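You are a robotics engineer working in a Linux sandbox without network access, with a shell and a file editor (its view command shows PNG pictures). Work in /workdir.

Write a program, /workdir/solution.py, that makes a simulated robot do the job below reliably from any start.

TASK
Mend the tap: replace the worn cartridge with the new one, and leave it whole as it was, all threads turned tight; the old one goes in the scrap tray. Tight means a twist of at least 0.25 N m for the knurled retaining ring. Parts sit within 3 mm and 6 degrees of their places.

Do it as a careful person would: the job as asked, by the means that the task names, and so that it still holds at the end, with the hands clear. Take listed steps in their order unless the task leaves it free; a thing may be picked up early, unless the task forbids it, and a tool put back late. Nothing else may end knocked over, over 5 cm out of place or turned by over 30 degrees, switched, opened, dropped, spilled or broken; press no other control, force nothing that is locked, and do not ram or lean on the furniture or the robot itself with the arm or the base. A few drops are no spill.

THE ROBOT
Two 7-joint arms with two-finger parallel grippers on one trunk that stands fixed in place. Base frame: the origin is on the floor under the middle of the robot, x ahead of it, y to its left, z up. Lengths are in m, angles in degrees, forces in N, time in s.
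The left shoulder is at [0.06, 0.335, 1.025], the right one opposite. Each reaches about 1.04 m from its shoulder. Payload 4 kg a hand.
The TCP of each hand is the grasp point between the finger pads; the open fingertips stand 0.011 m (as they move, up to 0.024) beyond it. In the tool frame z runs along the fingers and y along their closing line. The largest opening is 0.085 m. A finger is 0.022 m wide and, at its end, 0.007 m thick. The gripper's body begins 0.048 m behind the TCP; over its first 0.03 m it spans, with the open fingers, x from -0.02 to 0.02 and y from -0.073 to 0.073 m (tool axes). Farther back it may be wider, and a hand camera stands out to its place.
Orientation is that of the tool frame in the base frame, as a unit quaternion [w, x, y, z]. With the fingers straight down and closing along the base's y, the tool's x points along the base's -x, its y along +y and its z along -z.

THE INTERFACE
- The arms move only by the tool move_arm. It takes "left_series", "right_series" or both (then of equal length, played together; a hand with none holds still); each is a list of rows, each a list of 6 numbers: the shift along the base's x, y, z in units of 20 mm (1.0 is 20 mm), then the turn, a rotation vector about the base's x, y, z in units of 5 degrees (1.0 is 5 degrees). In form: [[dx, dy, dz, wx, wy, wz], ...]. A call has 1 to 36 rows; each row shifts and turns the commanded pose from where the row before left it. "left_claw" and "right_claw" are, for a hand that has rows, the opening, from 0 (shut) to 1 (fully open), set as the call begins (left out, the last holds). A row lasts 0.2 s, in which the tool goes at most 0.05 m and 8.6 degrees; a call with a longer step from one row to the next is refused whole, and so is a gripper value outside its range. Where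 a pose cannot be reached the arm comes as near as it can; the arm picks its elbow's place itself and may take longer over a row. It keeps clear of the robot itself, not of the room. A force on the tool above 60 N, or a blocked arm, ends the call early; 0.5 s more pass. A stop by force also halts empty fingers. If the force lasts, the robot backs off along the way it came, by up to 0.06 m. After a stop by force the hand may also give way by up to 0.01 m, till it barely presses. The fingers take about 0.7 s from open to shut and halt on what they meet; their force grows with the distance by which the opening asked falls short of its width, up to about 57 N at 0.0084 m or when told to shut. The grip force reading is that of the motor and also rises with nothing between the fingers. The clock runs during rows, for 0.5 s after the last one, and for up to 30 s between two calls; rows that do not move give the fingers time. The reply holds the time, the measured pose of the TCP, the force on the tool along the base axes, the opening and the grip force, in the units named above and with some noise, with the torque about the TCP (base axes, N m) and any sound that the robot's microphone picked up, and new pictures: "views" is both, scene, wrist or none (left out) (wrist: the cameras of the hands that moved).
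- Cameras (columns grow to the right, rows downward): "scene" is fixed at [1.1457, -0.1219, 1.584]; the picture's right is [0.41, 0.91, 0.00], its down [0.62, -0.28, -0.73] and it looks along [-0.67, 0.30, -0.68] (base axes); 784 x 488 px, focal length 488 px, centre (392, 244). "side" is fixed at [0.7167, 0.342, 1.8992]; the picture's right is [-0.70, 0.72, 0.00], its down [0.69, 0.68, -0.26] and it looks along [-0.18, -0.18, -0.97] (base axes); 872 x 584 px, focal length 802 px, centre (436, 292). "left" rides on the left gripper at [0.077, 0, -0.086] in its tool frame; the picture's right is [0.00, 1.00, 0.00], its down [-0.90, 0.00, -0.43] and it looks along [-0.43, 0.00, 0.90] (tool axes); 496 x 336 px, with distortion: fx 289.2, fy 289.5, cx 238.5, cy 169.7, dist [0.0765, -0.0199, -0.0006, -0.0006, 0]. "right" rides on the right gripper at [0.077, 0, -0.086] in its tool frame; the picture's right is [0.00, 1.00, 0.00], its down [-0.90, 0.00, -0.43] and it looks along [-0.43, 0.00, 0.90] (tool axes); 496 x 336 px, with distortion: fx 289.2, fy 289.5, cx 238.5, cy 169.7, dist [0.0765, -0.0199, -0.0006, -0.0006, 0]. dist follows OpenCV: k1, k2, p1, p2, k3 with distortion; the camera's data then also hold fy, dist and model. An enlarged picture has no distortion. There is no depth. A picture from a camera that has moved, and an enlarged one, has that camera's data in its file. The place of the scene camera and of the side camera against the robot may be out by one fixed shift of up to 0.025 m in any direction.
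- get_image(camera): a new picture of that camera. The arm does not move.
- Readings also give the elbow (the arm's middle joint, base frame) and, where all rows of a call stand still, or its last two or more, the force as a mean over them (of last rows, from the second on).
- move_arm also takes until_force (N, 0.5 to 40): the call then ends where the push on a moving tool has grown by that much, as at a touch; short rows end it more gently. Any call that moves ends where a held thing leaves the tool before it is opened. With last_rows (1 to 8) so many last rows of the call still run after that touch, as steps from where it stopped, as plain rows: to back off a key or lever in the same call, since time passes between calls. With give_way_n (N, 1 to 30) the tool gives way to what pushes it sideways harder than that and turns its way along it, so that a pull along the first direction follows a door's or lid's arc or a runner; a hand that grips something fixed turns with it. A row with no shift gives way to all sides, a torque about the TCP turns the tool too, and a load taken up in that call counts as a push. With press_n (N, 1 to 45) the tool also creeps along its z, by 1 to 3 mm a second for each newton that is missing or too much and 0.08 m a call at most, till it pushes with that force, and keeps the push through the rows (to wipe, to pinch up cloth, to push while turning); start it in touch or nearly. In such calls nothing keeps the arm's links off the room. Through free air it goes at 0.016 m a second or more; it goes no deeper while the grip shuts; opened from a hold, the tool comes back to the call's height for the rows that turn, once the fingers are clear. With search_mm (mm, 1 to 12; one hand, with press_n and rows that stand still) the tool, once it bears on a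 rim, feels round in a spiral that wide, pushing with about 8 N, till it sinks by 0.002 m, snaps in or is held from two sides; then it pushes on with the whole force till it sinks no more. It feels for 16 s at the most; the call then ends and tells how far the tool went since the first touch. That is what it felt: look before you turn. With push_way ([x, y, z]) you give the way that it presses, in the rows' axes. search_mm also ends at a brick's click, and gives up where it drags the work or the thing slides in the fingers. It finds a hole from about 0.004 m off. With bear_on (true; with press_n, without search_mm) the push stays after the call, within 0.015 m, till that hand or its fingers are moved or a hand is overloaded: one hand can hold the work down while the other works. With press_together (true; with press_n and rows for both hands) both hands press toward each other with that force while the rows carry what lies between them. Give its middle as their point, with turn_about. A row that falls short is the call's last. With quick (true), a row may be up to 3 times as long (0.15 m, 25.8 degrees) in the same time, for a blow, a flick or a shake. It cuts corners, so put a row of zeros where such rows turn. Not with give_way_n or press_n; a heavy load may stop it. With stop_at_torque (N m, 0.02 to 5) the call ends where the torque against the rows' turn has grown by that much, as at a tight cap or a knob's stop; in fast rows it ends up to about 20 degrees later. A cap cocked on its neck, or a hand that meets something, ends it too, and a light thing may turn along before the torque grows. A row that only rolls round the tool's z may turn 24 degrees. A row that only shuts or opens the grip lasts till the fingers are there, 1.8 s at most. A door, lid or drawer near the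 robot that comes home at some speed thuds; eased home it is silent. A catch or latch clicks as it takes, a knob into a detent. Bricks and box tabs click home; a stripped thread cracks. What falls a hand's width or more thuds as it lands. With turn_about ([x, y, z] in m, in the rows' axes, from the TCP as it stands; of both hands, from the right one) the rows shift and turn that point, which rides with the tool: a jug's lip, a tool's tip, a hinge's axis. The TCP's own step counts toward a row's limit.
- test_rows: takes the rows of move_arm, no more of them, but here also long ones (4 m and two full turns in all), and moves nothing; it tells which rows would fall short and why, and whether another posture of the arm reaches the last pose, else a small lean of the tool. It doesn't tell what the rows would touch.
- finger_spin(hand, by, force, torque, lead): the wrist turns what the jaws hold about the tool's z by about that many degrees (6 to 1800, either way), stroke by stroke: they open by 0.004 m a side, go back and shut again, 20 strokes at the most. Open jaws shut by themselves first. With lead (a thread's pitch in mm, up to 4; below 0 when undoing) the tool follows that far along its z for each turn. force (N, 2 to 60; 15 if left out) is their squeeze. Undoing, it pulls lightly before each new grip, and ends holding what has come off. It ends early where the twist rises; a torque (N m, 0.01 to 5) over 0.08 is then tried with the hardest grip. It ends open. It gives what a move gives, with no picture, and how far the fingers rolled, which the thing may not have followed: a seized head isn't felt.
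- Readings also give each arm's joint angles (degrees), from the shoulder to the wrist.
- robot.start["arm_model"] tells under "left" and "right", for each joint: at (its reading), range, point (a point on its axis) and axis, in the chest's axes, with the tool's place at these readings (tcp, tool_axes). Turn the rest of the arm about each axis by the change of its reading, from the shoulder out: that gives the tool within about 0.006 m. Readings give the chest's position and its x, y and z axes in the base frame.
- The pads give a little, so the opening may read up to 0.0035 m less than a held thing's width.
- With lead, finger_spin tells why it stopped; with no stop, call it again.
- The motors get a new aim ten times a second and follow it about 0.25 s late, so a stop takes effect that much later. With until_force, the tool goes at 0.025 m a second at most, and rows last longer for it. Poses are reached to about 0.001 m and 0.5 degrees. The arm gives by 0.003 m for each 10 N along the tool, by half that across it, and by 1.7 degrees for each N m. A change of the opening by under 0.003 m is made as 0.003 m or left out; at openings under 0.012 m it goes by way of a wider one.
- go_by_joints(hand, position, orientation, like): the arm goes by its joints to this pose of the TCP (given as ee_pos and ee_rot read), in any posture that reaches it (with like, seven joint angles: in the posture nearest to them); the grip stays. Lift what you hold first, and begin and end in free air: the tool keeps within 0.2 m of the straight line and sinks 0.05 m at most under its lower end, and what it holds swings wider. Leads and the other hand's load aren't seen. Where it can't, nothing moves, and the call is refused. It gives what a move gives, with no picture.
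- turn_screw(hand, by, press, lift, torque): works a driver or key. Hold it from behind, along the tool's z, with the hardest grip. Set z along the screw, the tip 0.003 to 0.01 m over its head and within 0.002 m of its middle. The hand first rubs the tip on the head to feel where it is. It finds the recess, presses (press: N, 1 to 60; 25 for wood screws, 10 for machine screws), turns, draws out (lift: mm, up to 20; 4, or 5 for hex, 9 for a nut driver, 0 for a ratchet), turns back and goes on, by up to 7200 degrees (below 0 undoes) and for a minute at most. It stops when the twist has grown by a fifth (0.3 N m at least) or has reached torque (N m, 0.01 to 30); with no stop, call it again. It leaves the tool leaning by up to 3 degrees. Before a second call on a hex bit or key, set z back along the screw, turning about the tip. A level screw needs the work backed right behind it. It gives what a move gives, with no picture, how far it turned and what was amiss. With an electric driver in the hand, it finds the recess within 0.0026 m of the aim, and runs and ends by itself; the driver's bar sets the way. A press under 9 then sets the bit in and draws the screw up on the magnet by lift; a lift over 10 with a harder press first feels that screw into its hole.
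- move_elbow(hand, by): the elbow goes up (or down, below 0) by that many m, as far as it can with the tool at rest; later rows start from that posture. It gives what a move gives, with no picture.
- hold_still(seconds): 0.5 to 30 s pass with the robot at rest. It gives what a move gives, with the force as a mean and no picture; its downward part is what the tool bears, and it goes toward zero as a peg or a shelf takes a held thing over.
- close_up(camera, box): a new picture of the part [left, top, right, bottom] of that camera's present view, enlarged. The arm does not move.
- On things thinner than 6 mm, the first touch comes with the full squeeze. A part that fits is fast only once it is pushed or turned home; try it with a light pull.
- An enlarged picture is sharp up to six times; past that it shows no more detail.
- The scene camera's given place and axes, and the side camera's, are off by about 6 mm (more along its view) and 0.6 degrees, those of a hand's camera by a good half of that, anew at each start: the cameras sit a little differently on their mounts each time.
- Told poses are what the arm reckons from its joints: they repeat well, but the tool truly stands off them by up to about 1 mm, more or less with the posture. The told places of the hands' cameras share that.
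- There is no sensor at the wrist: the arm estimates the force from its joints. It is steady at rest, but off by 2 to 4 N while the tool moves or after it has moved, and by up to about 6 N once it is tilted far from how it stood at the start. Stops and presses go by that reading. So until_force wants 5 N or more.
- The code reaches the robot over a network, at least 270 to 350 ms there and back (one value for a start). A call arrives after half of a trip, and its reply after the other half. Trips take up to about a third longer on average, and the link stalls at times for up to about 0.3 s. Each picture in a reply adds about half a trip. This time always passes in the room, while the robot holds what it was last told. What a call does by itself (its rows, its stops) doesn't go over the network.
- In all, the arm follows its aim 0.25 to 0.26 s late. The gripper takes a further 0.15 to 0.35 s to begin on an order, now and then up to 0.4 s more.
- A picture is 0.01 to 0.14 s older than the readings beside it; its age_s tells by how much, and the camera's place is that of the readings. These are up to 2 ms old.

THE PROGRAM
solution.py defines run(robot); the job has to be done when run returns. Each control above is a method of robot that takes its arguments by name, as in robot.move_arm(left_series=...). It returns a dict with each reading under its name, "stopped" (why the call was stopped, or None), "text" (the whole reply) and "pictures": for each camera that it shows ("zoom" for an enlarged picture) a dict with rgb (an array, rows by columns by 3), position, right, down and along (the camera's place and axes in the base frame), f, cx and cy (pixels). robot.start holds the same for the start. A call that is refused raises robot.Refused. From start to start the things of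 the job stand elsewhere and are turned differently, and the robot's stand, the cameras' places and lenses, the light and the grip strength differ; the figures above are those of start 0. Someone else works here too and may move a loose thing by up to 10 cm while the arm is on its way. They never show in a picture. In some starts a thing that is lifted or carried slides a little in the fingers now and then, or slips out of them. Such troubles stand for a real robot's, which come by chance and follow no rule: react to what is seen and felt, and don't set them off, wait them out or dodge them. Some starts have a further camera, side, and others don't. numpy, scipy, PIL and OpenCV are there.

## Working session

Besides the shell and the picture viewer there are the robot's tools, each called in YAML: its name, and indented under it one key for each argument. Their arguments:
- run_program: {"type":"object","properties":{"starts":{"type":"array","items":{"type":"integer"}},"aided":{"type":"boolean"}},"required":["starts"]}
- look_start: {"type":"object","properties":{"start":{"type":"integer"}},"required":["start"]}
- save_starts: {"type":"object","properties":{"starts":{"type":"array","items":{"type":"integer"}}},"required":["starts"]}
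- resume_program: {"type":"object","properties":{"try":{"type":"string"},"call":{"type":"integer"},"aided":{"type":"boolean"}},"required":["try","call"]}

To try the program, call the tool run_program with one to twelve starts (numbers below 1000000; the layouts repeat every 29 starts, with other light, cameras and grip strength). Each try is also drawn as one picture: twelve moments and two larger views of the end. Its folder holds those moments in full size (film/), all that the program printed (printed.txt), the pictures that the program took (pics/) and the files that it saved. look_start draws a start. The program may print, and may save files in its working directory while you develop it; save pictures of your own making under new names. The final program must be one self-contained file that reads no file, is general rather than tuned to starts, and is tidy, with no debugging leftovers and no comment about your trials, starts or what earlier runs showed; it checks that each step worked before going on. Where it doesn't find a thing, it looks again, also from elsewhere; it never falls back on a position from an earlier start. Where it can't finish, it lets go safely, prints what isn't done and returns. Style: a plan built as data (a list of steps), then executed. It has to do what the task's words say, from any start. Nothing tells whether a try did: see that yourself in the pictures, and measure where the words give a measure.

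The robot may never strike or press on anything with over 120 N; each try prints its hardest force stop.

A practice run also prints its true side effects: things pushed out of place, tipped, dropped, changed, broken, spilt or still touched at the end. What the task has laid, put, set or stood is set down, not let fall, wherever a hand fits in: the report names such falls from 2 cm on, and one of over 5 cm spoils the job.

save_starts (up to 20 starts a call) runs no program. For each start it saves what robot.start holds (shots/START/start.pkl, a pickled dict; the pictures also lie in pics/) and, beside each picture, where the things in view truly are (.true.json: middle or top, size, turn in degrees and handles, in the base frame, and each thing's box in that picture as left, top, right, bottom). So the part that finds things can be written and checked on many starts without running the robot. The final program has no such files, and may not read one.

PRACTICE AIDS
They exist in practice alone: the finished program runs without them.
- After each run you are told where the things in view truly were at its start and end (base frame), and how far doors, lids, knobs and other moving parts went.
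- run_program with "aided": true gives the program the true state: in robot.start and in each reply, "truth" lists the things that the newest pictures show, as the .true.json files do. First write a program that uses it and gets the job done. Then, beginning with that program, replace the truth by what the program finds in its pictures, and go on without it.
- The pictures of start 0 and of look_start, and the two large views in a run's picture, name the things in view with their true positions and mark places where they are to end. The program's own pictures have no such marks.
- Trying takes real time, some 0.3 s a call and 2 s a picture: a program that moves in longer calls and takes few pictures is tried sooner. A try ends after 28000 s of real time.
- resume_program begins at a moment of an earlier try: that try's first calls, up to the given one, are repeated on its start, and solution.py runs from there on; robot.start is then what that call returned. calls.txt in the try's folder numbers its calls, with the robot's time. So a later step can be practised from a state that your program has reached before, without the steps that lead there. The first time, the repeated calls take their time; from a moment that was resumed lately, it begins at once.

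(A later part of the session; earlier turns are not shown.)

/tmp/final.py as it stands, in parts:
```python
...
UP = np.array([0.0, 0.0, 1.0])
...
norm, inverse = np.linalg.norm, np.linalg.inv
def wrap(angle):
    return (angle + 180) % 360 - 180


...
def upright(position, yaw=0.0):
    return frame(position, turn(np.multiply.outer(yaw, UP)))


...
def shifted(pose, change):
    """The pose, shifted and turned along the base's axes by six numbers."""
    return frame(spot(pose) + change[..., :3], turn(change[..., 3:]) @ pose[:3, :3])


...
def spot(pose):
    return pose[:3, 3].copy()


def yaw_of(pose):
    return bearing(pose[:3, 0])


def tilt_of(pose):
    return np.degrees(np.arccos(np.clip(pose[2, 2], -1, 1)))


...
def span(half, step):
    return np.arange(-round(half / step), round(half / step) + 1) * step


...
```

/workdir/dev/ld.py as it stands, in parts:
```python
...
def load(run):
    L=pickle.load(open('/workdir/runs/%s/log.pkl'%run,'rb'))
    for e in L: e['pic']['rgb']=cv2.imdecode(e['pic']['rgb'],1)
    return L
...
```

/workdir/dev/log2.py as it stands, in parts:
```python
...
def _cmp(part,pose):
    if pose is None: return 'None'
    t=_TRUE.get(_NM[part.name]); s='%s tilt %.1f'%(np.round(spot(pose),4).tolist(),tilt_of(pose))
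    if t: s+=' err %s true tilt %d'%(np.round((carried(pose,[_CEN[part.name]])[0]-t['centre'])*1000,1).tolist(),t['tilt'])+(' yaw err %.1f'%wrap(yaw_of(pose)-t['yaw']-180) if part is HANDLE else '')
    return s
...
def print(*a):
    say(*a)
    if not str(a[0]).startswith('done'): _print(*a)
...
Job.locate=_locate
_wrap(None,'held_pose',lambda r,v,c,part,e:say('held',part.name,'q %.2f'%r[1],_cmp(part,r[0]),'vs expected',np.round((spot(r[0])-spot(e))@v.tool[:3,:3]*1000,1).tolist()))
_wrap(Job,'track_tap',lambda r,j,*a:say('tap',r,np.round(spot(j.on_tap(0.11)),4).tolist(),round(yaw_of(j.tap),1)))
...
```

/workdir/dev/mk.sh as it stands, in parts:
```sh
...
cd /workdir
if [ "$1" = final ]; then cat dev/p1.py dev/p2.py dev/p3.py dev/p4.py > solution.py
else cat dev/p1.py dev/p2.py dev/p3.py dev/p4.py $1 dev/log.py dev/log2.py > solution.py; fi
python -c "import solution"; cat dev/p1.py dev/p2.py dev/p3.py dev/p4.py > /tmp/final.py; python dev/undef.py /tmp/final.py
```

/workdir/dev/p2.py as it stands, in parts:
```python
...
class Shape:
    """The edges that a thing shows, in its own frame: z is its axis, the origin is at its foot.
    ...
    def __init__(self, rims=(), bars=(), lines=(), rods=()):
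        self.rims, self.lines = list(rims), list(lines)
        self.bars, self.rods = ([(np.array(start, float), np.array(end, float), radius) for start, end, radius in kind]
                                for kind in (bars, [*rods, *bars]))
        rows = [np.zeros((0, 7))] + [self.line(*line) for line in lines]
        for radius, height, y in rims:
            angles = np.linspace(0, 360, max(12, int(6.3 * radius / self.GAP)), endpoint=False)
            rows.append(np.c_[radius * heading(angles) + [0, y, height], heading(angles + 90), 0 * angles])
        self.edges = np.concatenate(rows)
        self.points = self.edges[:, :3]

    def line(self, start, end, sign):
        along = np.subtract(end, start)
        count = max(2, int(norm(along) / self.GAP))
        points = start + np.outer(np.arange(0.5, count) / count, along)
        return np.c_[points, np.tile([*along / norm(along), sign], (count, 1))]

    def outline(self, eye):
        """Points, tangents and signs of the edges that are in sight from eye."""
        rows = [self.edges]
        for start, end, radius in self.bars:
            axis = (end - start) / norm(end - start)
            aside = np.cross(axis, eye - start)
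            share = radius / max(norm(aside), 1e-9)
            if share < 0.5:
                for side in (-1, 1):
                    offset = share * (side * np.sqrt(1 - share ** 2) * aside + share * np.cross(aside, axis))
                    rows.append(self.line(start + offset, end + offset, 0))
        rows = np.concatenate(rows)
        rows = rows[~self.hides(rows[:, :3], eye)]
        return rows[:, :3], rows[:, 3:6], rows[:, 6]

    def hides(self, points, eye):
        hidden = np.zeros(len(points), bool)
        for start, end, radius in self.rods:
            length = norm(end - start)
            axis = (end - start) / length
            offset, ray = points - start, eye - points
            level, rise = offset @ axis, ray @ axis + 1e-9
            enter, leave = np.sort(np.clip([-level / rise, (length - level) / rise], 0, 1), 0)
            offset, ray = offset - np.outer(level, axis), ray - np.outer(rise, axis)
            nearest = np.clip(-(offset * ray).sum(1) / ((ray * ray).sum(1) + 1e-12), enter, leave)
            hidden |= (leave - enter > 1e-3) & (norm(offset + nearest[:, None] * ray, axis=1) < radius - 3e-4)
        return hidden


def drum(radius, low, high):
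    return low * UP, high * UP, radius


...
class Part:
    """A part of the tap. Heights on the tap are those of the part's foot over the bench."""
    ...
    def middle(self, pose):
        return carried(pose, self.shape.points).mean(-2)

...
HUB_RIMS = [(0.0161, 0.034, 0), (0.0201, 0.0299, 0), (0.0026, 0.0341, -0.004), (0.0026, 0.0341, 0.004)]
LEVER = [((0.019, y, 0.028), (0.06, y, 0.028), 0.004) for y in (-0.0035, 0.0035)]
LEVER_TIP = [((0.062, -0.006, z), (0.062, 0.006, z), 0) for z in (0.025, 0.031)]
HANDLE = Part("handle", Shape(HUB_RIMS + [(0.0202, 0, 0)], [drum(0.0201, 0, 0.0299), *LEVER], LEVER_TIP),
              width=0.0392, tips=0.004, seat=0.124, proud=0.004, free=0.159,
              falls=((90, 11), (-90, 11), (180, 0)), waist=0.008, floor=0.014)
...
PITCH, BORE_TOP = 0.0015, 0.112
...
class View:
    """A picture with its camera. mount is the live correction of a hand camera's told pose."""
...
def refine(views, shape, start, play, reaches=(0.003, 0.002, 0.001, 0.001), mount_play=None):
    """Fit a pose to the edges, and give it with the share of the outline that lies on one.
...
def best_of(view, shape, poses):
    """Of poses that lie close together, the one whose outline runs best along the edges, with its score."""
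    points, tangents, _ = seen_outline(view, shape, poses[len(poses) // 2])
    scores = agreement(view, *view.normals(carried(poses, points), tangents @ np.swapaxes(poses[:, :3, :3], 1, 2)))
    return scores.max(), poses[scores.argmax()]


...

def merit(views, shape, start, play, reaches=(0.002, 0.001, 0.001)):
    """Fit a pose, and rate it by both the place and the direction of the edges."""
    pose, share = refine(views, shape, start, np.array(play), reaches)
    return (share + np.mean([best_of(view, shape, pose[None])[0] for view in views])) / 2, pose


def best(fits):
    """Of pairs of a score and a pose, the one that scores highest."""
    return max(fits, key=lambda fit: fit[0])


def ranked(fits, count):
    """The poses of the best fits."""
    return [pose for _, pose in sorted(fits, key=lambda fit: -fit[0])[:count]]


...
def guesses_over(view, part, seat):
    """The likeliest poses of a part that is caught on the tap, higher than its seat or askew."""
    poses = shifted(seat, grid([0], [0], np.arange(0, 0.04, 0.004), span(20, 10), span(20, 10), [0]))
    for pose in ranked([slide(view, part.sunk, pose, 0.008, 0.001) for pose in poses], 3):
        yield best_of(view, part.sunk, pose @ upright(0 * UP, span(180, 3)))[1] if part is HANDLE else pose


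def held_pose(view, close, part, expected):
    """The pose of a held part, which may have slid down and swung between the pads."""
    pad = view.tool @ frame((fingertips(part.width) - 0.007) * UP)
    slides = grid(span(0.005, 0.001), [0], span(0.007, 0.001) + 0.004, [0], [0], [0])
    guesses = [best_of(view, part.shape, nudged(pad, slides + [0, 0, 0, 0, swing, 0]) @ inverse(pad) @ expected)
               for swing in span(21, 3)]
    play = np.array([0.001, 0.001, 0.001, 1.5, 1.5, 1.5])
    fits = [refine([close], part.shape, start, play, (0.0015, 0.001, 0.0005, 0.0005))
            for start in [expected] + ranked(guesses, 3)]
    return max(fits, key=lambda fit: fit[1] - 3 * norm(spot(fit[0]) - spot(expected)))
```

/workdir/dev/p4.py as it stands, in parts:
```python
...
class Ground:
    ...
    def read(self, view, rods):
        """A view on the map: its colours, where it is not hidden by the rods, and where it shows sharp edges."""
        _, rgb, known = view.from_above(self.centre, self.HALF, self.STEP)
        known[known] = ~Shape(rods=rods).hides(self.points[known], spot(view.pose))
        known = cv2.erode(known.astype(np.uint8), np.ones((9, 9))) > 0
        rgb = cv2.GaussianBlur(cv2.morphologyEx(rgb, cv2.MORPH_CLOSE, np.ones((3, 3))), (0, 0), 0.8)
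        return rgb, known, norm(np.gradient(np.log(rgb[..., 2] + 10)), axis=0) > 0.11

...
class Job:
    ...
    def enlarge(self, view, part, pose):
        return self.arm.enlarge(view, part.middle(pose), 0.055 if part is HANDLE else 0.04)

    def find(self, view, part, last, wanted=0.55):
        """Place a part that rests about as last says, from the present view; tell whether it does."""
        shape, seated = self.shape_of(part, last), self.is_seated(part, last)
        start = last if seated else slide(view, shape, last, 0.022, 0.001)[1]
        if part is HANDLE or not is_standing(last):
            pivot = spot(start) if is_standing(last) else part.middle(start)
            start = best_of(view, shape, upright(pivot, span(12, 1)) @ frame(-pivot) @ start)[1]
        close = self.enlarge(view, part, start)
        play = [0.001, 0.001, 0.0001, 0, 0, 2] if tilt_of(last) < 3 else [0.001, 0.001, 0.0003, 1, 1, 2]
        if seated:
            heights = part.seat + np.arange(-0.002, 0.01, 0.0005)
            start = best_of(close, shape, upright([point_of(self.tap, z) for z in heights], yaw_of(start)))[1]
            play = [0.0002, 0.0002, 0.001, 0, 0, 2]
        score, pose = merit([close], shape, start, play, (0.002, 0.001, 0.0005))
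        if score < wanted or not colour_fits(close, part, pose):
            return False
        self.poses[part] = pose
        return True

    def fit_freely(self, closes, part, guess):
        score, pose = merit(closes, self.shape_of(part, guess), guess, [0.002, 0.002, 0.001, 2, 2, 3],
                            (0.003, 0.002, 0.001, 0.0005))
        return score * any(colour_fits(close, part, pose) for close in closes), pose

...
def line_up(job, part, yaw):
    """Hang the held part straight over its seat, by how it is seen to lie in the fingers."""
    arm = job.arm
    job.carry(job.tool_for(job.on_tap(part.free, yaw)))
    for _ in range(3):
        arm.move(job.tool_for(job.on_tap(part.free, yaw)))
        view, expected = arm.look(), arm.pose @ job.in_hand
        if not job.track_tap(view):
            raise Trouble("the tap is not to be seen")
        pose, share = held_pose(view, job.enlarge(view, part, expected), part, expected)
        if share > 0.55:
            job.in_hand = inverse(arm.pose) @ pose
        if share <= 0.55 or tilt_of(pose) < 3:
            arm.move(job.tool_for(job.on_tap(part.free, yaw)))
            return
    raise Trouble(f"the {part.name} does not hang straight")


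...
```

```bash
cd /workdir; python - <<'E'
def between(s,a,b,new):
    i=s.index(a); j=s.index(b,i); return s[:i]+new+s[j:]
s=open('dev/p2.py').read()
s=between(s,'LEVER = [','              width=0.0392','''LEVER = [((0.02, y, 0.03), (0.0585, y, 0.03), 0.004) for y in (-0.0035, 0.0035, 0)]
HANDLE = Part("handle", Shape(HUB_RIMS + [(0.0202, 0, 0)], rods=LEVER[2:], bars=[
                  drum(0.0201, 0, 0.0299), *LEVER[:2], ((0.058, -0.005, 0.03), (0.058, 0.005, 0.03), 0.004)]),
''')
s=s.replace('''        self.points = self.edges[:, :3]
''','''        self.points = self.edges[:, :3]
''')
open('dev/p2.py','w').write(s)
E
grep -n "shape.points\|\.points" dev/p2.py dev/p4.py | grep -v "self.points"; sed -n '/^class Shape/,/def line/p;/^@dataclass/,/^HUB_RIMS/p' dev/p2.py
```

```text
dev/p2.py:91:        return carried(pose, self.shape.points).mean(-2)
dev/p2.py:94:        return min(pose[2, 3], carried(pose, self.shape.points)[:, 2].min())
dev/p4.py:497:        points = self.ground.points[::8, ::8].reshape(-1, 3)
dev/p4.py:504:        room = self.ground.room(carried(poses, part.shape.points[::6])).min(1)
class Shape:
    """The edges that a thing shows, in its own frame: z is its axis, the origin is at its foot.

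    rims are level circles (radius, height, y of the middle). lines are straight edges (start, end, sign),
    brighter to their left with sign 1, darker with -1, either with 0. bars are cylinders (start, end,
    radius); so are rods, but those only take up room and hide what lies behind them.
    """

    GAP = 0.002

    def __init__(self, rims=(), bars=(), lines=(), rods=()):
        self.rims, self.lines = list(rims), list(lines)
        self.bars, self.rods = ([(np.array(start, float), np.array(end, float), radius) for start, end, radius in kind]
                                for kind in (bars, [*rods, *bars]))
        rows = [np.zeros((0, 7))] + [self.line(*line) for line in lines]
        for radius, height, y in rims:
            angles = np.linspace(0, 360, max(12, int(6.3 * radius / self.GAP)), endpoint=False)
            rows.append(np.c_[radius * heading(angles) + [0, y, height], heading(angles + 90), 0 * angles])
        self.edges = np.concatenate(rows)
        self.points = self.edges[:, :3]

    def line(self, start, end, sign):
@dataclass(frozen=True, eq=False)
class Part:
    """A part of the tap. Heights on the tap are those of the part's foot over the bench."""
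    name: str
    shape: Shape
    width: float  # between the fingers
    tips: float  # how high over its foot the fingertips take it when it stands
    seat: float  # on the tap, when home
    proud: float  # how much higher it may rest when it is only set on
    free: float  # on the tap, where it hangs clear of all that is under it
    falls: tuple  # roll and pitch of each way in which it can lie when it has fallen over
    waist: float  # where along its axis the pads take it then
    floor: float  # and how far the fingertips stay over what it lies on

    def sunk(self):
        """Its shape on the tap, whose body hides what is down in the bore."""
        return Shape(self.shape.rims, self.shape.bars, self.shape.lines, [drum(0.021, -self.seat, BORE_TOP - self.seat)])

    def middle(self, pose):
        return carried(pose, self.shape.points).mean(-2)

    def lowest(self, pose):
        return min(pose[2, 3], carried(pose, self.shape.points)[:, 2].min())

    def resting(self, axes):
        """The pose with these axes in which it rests on the origin."""
        pose = frame(axes=axes)
        return frame(-np.r_[self.middle(pose)[:2], self.lowest(pose)], axes)


HUB_RIMS = [(0.0161, 0.034, 0), (0.0201, 0.0299, 0), (0.0026, 0.0341, -0.004), (0.0026, 0.0341, 0.004)]
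```

```bash
cd /workdir; python - <<'E'
def sub(s,a,b):
    assert s.count(a)==1,(s.count(a),a); return s.replace(a,b)
def between(s,a,b,new):
    i=s.index(a); j=s.index(b,i); return s[:i]+new+s[j:]
s=open('dev/p2.py').read()
s=sub(s,"        self.points = self.edges[:, :3]\n","        self.points = np.concatenate([self.edges] + [row for eye in np.eye(3) for row in self.flanks(eye)])[:, :3]\n")
s=between(s,'    def outline(self, eye):','    def hides(','''    def flanks(self, eye):
        """The lines along which the sight from eye grazes the bars."""
        for start, end, radius in self.bars:
            axis = (end - start) / norm(end - start)
            aside = np.cross(axis, eye - start)
            share = radius / max(norm(aside), 1e-9)
            for side in (-1, 1) if share < 0.1 + 0.4 * (norm(eye) < 1) else ():
                offset = share * (side * np.sqrt(1 - share ** 2) * aside + share * np.cross(aside, axis))
                yield self.line(start + offset, end + offset, 0)

    def outline(self, eye):
        """Points, tangents and signs of the edges that are in sight from eye."""
        rows = np.concatenate([self.edges, *self.flanks(eye)])
        rows = rows[~self.hides(rows[:, :3], eye)]
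        return rows[:, :3], rows[:, 3:6], rows[:, 6]

'''.replace("for side in (-1, 1) if share < 0.1 + 0.4 * (norm(eye) < 1) else ():","for side in (-1, 1) if share < 0.5 else ():"))
s=sub(s,'''        return Shape(self.shape.rims, self.shape.bars, self.shape.lines, [drum(0.021, -self.seat, BORE_TOP - self.seat)])
''','''        body = drum(0.021, -self.seat, BORE_TOP - self.seat)
        return Shape(self.shape.rims, self.shape.bars, rods=self.shape.rods + [body])
''')
s=between(s,'def merit(','def best(','''def spun(view, shape, pose, half, step):
    """The pose, turned about its own axis by up to half to where it fits best."""
    return best_of(view, shape, pose @ upright(0 * UP, span(half, step)))[1]


def merit(views, shape, start, play, reaches):
    """Fit a pose, and rate it by both the place and the direction of the edges."""
    pose, _ = refine(views, shape, start, np.array(play), reaches)
    pose, share = refine(views, shape, spun(views[0], shape, pose, 6, 0.5), np.array(play), (0.0005,))
    return (share + np.mean([best_of(view, shape, pose[None])[0] for view in views])) / 2, pose


''')
s=sub(s,"yield best_of(view, part.sunk, pose @ upright(0 * UP, span(180, 3)))[1] if part is HANDLE else pose","yield spun(view, part.sunk, pose, 180, 3)")
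s=between(s,'    play = np.array([0.001, 0.001, 0.001, 1.5',"zzzz" if 0 else '    return max(fits, key=lambda fit: fit[1] - 3','''    fits = [merit([close], part.shape, start, [0.001, 0.001, 0.001, 1.5, 1.5, 1.5], (0.0015, 0.001, 0.0005))
            for start in [expected] + ranked(guesses, 3)]
''')
s=sub(s,"    return max(fits, key=lambda fit: fit[1] - 3 * norm(spot(fit[0]) - spot(expected)))","    return max(fits, key=lambda fit: fit[0] - 3 * norm(spot(fit[1]) - spot(expected)))")
s=sub(s,'"""The pose of a held part, which may have slid down and swung between the pads."""','"""The score and the pose of a held part, which may have slid down and swung between the pads."""')
open('dev/p2.py','w').write(s)
s=open('dev/p4.py').read()
s=sub(s,"pose, share = held_pose(view, job.enlarge(view, part, expected), part, expected)\n        if share > 0.55:","score, pose = held_pose(view, job.enlarge(view, part, expected), part, expected)\n        if score > 0.5:")
s=sub(s,"if share <= 0.55 or tilt_of(pose) < 3:","if score <= 0.5 or tilt_of(pose) < 3:")
s=sub(s,"merit([close], shape, start, play, (0.002, 0.001, 0.0005))","merit([close], shape, start, play, (0.002, 0.001))")
s=sub(s,"""[0.002, 0.002, 0.001, 2, 2, 3],
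                            (0.003, 0.002, 0.001, 0.0005))""","""[0.002, 0.002, 0.001, 2, 2, 3],
                            (0.003, 0.002, 0.001))""")
open('dev/p4.py','w').write(s)
s=open('dev/log2.py').read()
s=sub(s,"'q %.2f'%r[1],_cmp(part,r[0]),'vs expected',np.round((spot(r[0])-spot(e))","'q %.2f'%r[0],_cmp(part,r[1]),'vs expected',np.round((spot(r[1])-spot(e))")
open('dev/log2.py','w').write(s)
E
cat > /tmp/h4.py <<'E'
exec(open('/tmp/t1.py').read())
import pickle
D=pickle.load(open('/tmp/hd.pkl','rb')); print(HANDLE.middle(np.eye(4)),len(HANDLE.shape.points))
rng=np.random.default_rng(0)
for pic,m,tool,p2,p,tag in D:
    v=View(pic,m,tool,0.0392 if tag[1] in(80,96,136) else 0.06); o=[]
    for d in (-4,-2,0,2,4):
        s,q=merit([v],HANDLE.shape,shifted(p2,np.r_[rng.normal(0,0.0004,2),0,0,0,d]),[.001,.001,.0003,0,0,2],(0.002,0.001)); o.append('%.2f %+.1f'%(s,wrap(yaw_of(q)-yaw_of(p))))
    print(tag,o)
E
python /tmp/h4.py
```

```text
[2.08138050e-02 2.43719872e-05 2.51742439e-02] 514
('020_start0', 22, 'put_aside handle') ['0.85 -1.0', '0.85 +0.7', '0.85 -0.9', '0.85 -0.9', '0.85 -0.9']
('020_start2', 21, 'put_aside handle') ['0.79 -1.1', '0.79 -1.1', '0.80 -1.1', '0.79 -1.1', '0.79 -1.1']
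('020_start2', 78, 'set_on handle') ['0.82 -1.5', '0.83 -1.5', '0.83 -1.5', '0.82 -1.5', '0.83 -1.5']
('020_start2', 80, 'set_on handle') ['0.69 -2.3', '0.69 -2.3', '0.69 -2.4', '0.69 -2.4', '0.69 -2.3']
('020_start2', 82, 'set_on handle') ['0.79 -0.6', '0.79 -0.6', '0.79 -0.7', '0.80 -0.7', '0.80 -0.7']
('020_start2', 84, 'press_home') ['0.77 -0.7', '0.78 -0.8', '0.77 -0.7', '0.77 -0.8', '0.77 -0.7']
('021_start0', 22, 'put_aside handle') ['0.82 -0.8', '0.82 -0.8', '0.82 -0.8', '0.83 -0.8', '0.82 -0.8']
('022_start0', 45, 'set_on handle') ['0.72 -0.0', '0.74 +0.5', '0.74 +0.5', '0.74 +0.5', '0.74 -0.3']
('023_start7', 22, 'put_aside handle') ['0.84 +0.5', '0.84 +0.5', '0.84 +0.5', '0.84 +0.5', '0.84 +0.5']
('023_start7', 24, 'put_aside handle') ['0.87 +0.4', '0.87 +0.4', '0.87 +0.4', '0.87 +0.4', '0.87 +0.4']
('023_start7', 26, 'put_aside handle') ['0.79 +0.4', '0.79 +0.5', '0.79 +0.5', '0.79 +0.5', '0.78 +0.5']
('023_start7', 27, 'put_aside handle') ['0.66 +0.6', '0.69 -0.0', '0.68 -0.1', '0.69 -0.0', '0.68 -0.0']
('023_start7', 28, 'put_aside handle') ['0.81 -0.0', '0.81 -0.0', '0.81 -0.0', '0.81 -0.0', '0.81 -0.0']
('023_start7', 29, 'put_aside handle') ['0.79 +0.1', '0.80 +0.1', '0.79 +0.1', '0.79 +0.1', '0.80 +0.0']
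('023_start7', 30, 'put_aside handle') ['0.80 +0.0', '0.80 +0.0', '0.80 +0.0', '0.80 +0.0', '0.80 +0.0']
('023_start7', 32, 'put_aside handle') ['0.82 +0.4', '0.82 +0.4', '0.82 +0.4', '0.82 +0.4', '0.82 +0.4']
('023_start7', 35, 'put_aside handle') ['0.83 +0.2', '0.83 +0.2', '0.83 +0.2', '0.83 +0.2', '0.83 +0.2']
('023_start7', 36, 'put_aside handle') ['0.86 +0.2', '0.86 +0.2', '0.86 +0.2', '0.86 +0.2', '0.86 +0.2']
('023_start7', 38, 'put_aside handle') ['0.88 +0.2', '0.88 +0.2', '0.88 +0.2', '0.89 +0.2', '0.88 +0.2']
('023_start7', 41, 'put_aside handle') ['0.81 -0.4', '0.81 -0.4', '0.81 -0.4', '0.81 -0.4', '0.80 -0.4']
('023_start7', 92, 'set_on handle') ['0.77 +1.6', '0.77 +1.9', '0.76 +1.9', '0.80 -0.4', '0.80 -0.4']
('023_start7', 94, 'set_on handle') ['0.76 +1.0', '0.76 +1.0', '0.76 +0.9', '0.76 +0.9', '0.76 +0.9']
('023_start7', 96, 'set_on handle') ['0.84 +0.1', '0.84 +0.1', '0.83 +0.1', '0.83 +0.1', '0.83 +0.1']
('023_start7', 98, 'set_on handle') ['0.80 +1.1', '0.80 +1.0', '0.80 +0.9', '0.80 +1.1', '0.80 +1.0']
('023_start7', 100, 'press_home') ['0.79 +1.2', '0.79 +1.0', '0.79 +1.1', '0.79 +1.0', '0.79 +1.0']
('023_start7', 102, 'press_home') ['0.78 +1.0', '0.79 +1.0', '0.79 +1.0', '0.79 +1.1', '0.79 +1.0']
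('023_start12', 23, 'put_aside handle') ['0.79 +0.7', '0.78 +2.0', '0.77 +2.0', '0.78 +1.9', '0.77 +2.1']
('023_start12', 25, 'put_aside handle') ['0.81 -0.8', '0.81 -0.8', '0.81 -0.8', '0.81 -0.8', '0.82 -0.8']
('023_start12', 28, 'put_aside handle') ['0.76 +0.2', '0.76 +0.2', '0.75 +0.2', '0.75 +0.2', '0.75 +0.2']
('023_start12', 132, 'set_on handle') ['0.77 +0.2', '0.76 +0.2', '0.76 +0.2', '0.77 +0.2', '0.76 -0.6']
('023_start12', 134, 'set_on handle') ['0.80 +0.3', '0.79 +0.2', '0.80 +0.3', '0.80 +0.3', '0.80 +0.3']
('023_start12', 136, 'set_on handle') ['0.76 -1.5', '0.76 -1.5', '0.77 -1.5', '0.78 -0.1', '0.77 -1.6']
('023_start12', 138, 'set_on handle') ['0.83 +0.6', '0.83 +0.6', '0.81 -0.1', '0.80 -0.1', '0.81 -0.1']
('023_start12', 140, 'press_home') ['0.80 -0.1', '0.80 -0.1', '0.79 -0.1', '0.80 -0.1', '0.80 -0.1']
('023_start12', 142, 'press_home') ['0.79 -0.2', '0.79 -0.2', '0.78 -0.2', '0.79 -0.2', '0.79 -0.2']
```

```bash
cd /workdir; for r in 023_start12 023_start7 020_start2; do grep -A16 "STEP press_home" runs/$r/trace.txt | grep -v "^#" | tail -9 | cut -c1-190; echo; done; grep -A12 "STEP tighten" runs/023_start12/trace.txt | cut -c1-170
```

```text
393 t829 move_arm force=7 series=[0.0, 0.0, -16.0, -0.0, 0.0, 0.0] -> [0.5821, 0.3269, 1.0334] y179.2 l0.2 F[-0.2, 1.0, 1.7] w0.0000 g39 j3 -0 
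394 t831 move_arm n=20 series=[0.0, 0.0, 0.0, 0.0, 0.0, 0.0] -> [0.582, 0.3267, 1.0331] y179.2 l0.5 F[-4.7, 1.3, 20.7] w0.0000 g39 j3 -0 
395 t833 move_arm n=35 series=[0.0, 0.0, 0.0, 0.0, 0.0, 0.0] -> [0.5822, 0.3269, 1.0321] y179.2 l0.6 F[-7.1, 1.8, 33.1] w0.0000 g39 j3 -0 ['heard: snap']
396 t835 move_arm n=45 series=[0.0, 0.0, 0.0, 0.0, 0.0, 0.0] -> [0.5822, 0.3268, 1.032] y179.2 l0.8 F[-8.8, 1.7, 45.7] w0.0000 g39 j3 -0 
397 t837 move_arm n=45 series=[0.0, 0.0, 0.0, 0.0, 0.0, 0.0] -> [0.5824, 0.3268, 1.0321] y179.2 l0.8 F[-8.6, 1.7, 45.6] w0.0000 g39 j3 -0 
398 t839 move_arm series=[0.0, 0.0, 32.4, 0.0, 0.0, 0.0] -> [0.5825, 0.3271, 1.0347] y179.2 l0.1 F[0.5, 0.0, -1.5] w0.0000 g39 j3 -0 ['heard: pop']
399 t840 move_arm series=[-0.1, -0.3, 29.8, -0.0, -0.7, -0.0] -> [0.5828, 0.3268, 1.065] y179.2 l0.8 F[-0.8, 0.1, -1.8] w0.0000 g39 j3 -0 ['heard: snap']
400 t842 move_arm series=[-11.4, 11.6, 0.0, -0.0, 0.8, 1.1] claw=1.0 -> [0.5708, 0.3386, 1.0647] y-179.5 l0.3 F[-0.1, -0.9, 0.1] w0.0759 g0 j3 0 
401 get_image left [pic 141]

324 t738 move_arm force=7 series=[0.0, 0.0, -16.0, -0.0, 0.0, 0.0] -> [0.6113, 0.1183, 1.035] y158.9 l0.3 F[0.2, 1.2, 0.8] w0.0000 g53 j3 -5 
325 t740 move_arm n=20 series=[0.0, 0.0, 0.0, 0.0, 0.0, 0.0] -> [0.611, 0.1183, 1.0347] y159.0 l0.9 F[-1.1, 2.0, 18.9] w0.0000 g53 j3 -5 
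326 t742 move_arm n=35 series=[0.0, 0.0, 0.0, 0.0, 0.0, 0.0] -> [0.6109, 0.1183, 1.0345] y159.0 l1.4 F[-6.1, 3.5, 35.0] w0.0000 g52 j3 -5 
327 t744 move_arm n=45 series=[0.0, 0.0, 0.0, 0.0, 0.0, 0.0] -> [0.6106, 0.1187, 1.0335] y159.0 l1.4 F[-4.4, 4.0, 45.0] w0.0000 g53 j3 -5 ['heard: snap']
328 t746 move_arm n=45 series=[0.0, 0.0, 0.0, 0.0, 0.0, 0.0] -> [0.6107, 0.1187, 1.0335] y159.0 l1.4 F[-4.3, 3.9, 45.0] w0.0000 g53 j3 -5 
329 t747 move_arm series=[0.0, 0.0, 32.6, 0.0, 0.0, 0.0] -> [0.6113, 0.1182, 1.0337] y159.0 l0.5 F[1.4, 1.8, 1.2] w0.0000 g48 j3 -5 
330 t749 move_arm series=[-0.6, 0.5, 32.4, -0.3, -0.9, -0.0] -> [0.6101, 0.1186, 1.0661] y158.9 l1.1 F[3.3, -0.7, -0.8] w0.0000 g48 j3 -5 
331 t750 move_arm series=[11.5, 11.8, 0.0, 0.1, 1.4, 0.9] claw=1.0 -> [0.622, 0.1307, 1.0658] y159.8 l0.3 F[3.5, 0.8, -1.1] w0.0688 g0 j3 -5 
332 get_image left [pic 101]

324 t712 move_arm n=20 series=[0.0, 0.0, 0.0, 0.0, 0.0, 0.0] -> [0.5418, -0.0886, 1.0327] y-152.9 l0.7 F[-4.3, -1.8, 20.0] w0.0000 g34 j3 -14 
325 t714 move_arm n=35 series=[0.0, 0.0, 0.0, 0.0, 0.0, 0.0] -> [0.5414, -0.0886, 1.0316] y-152.9 l0.7 F[-8.7, -3.2, 35.5] w0.0000 g34 j3 -14 ['heard: snap']
326 t716 move_arm n=45 series=[0.0, 0.0, 0.0, 0.0, 0.0, 0.0] -> [0.5414, -0.0887, 1.0316] y-152.9 l0.8 F[-10.0, -4.3, 45.7] w0.0000 g34 j3 -14 
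327 t718 move_arm n=45 series=[0.0, 0.0, 0.0, 0.0, 0.0, 0.0] -> [0.5414, -0.0886, 1.0316] y-152.9 l0.8 F[-9.8, -4.2, 44.2] w0.0000 g34 j3 -14 
328 t719 move_arm series=[0.0, 0.0, 34.6, 0.0, 0.0, 0.0] -> [0.5422, -0.0885, 1.0372] y-152.9 l0.5 F[-0.6, 0.9, 1.4] w0.0000 g35 j3 -14 
329 t721 move_arm series=[-0.8, -0.1, 29.0, -0.1, -0.9, -0.0] -> [0.5415, -0.0885, 1.0663] y-152.9 l1.0 F[-0.5, 0.2, -0.5] w0.0000 g35 j3 -14 
330 t723 move_arm series=[0.1, -0.9, 0.0, -0.3, 0.8, -0.0] claw=1.0 -> [0.5414, -0.0896, 1.0663] y-152.9 l0.2 F[0.2, -0.7, 0.3] w0.0852 g0 j3 -14 
331 get_image right [pic 83]
332 close_up right [pic 84]

# STEP tighten after call 350
351 t756 move_arm series=[-0.1, 0.2, -0.0, 0.0, 0.0, 70.0] claw=0.771 -> [0.5834, 0.3274, 1.0645] y-110.9 l0.1 F[0.0, 0.9, -0.9] w0.0660 g0 j3 13 
352 t758 move_arm series=[-0.0, 0.0, -40.7, 0.0, 0.0, 0.0] -> [0.5834, 0.3274, 1.0238] y-110.9 l0.3 F[-0.4, 0.3, -1.2] w0.0660 g0 j3 13 
353 t761 move_arm force=7 series=[0.0, -0.0, -50.0, 0.0, 0.0, 0.0] -> [0.5837, 0.3274, 0.9738] y-110.9 l0.3 F[0.0, 0.6, 0.9] w0.0660 g0 j3 12 
354 t763 move_arm series=[0.0, 0.0, 0.0, 0.0, 0.0, 0.0] claw=0.0 -> [0.5834, 0.3277, 0.9741] y-110.5 l0.2 F[-0.1, -0.3, 2.7] w0.0495 g48 j3 12 
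355 t764 move_arm series=[0.0, 0.0, 0.0, 0.0, 0.0, -1.0] -> [0.5834, 0.3278, 0.974] y-110.8 l0.3 F[-0.9, -0.2, 0.3] w0.0495 g48 j3 12 
356 t766 move_arm series=[0.0, 0.0, 0.0, 0.0, 0.0, 0.0] claw=0.771 -> [0.5834, 0.3278, 0.9739] y-111.9 l0.3 F[0.0, 0.3, 0.8] w0.0657 g0 j3 12 
357 t768 move_arm series=[0.0, 0.0, 55.2, 0.0, 0.0, -0.0] -> [0.5835, 0.3276, 1.0295] y-111.9 l0.3 F[1.4, 1.1, -1.7] w0.0657 g0 j3 13 
358 t769 move_arm series=[0.0, 0.0, 35.6, 0.0, 0.0, -0.0] -> [0.5831, 0.3274, 1.0646] y-111.9 l0.3 F[-0.5, 0.5, -1.5] w0.0657 g0 j3 13 
359 t772 move_arm series=[0.5, -0.1, -0.0, 0.0, 0.0, -69.0] claw=1.0 -> [0.5841, 0.327, 1.0644] y179.2 l0.3 F[-1.4, 0.6, -1.2] w0.0852 g0 j3 -2 
360 get_image left [pic 129]
# tap True [0.5827, 0.3276, 0.9595] 135.0
361 close_up left [pic 130]
```

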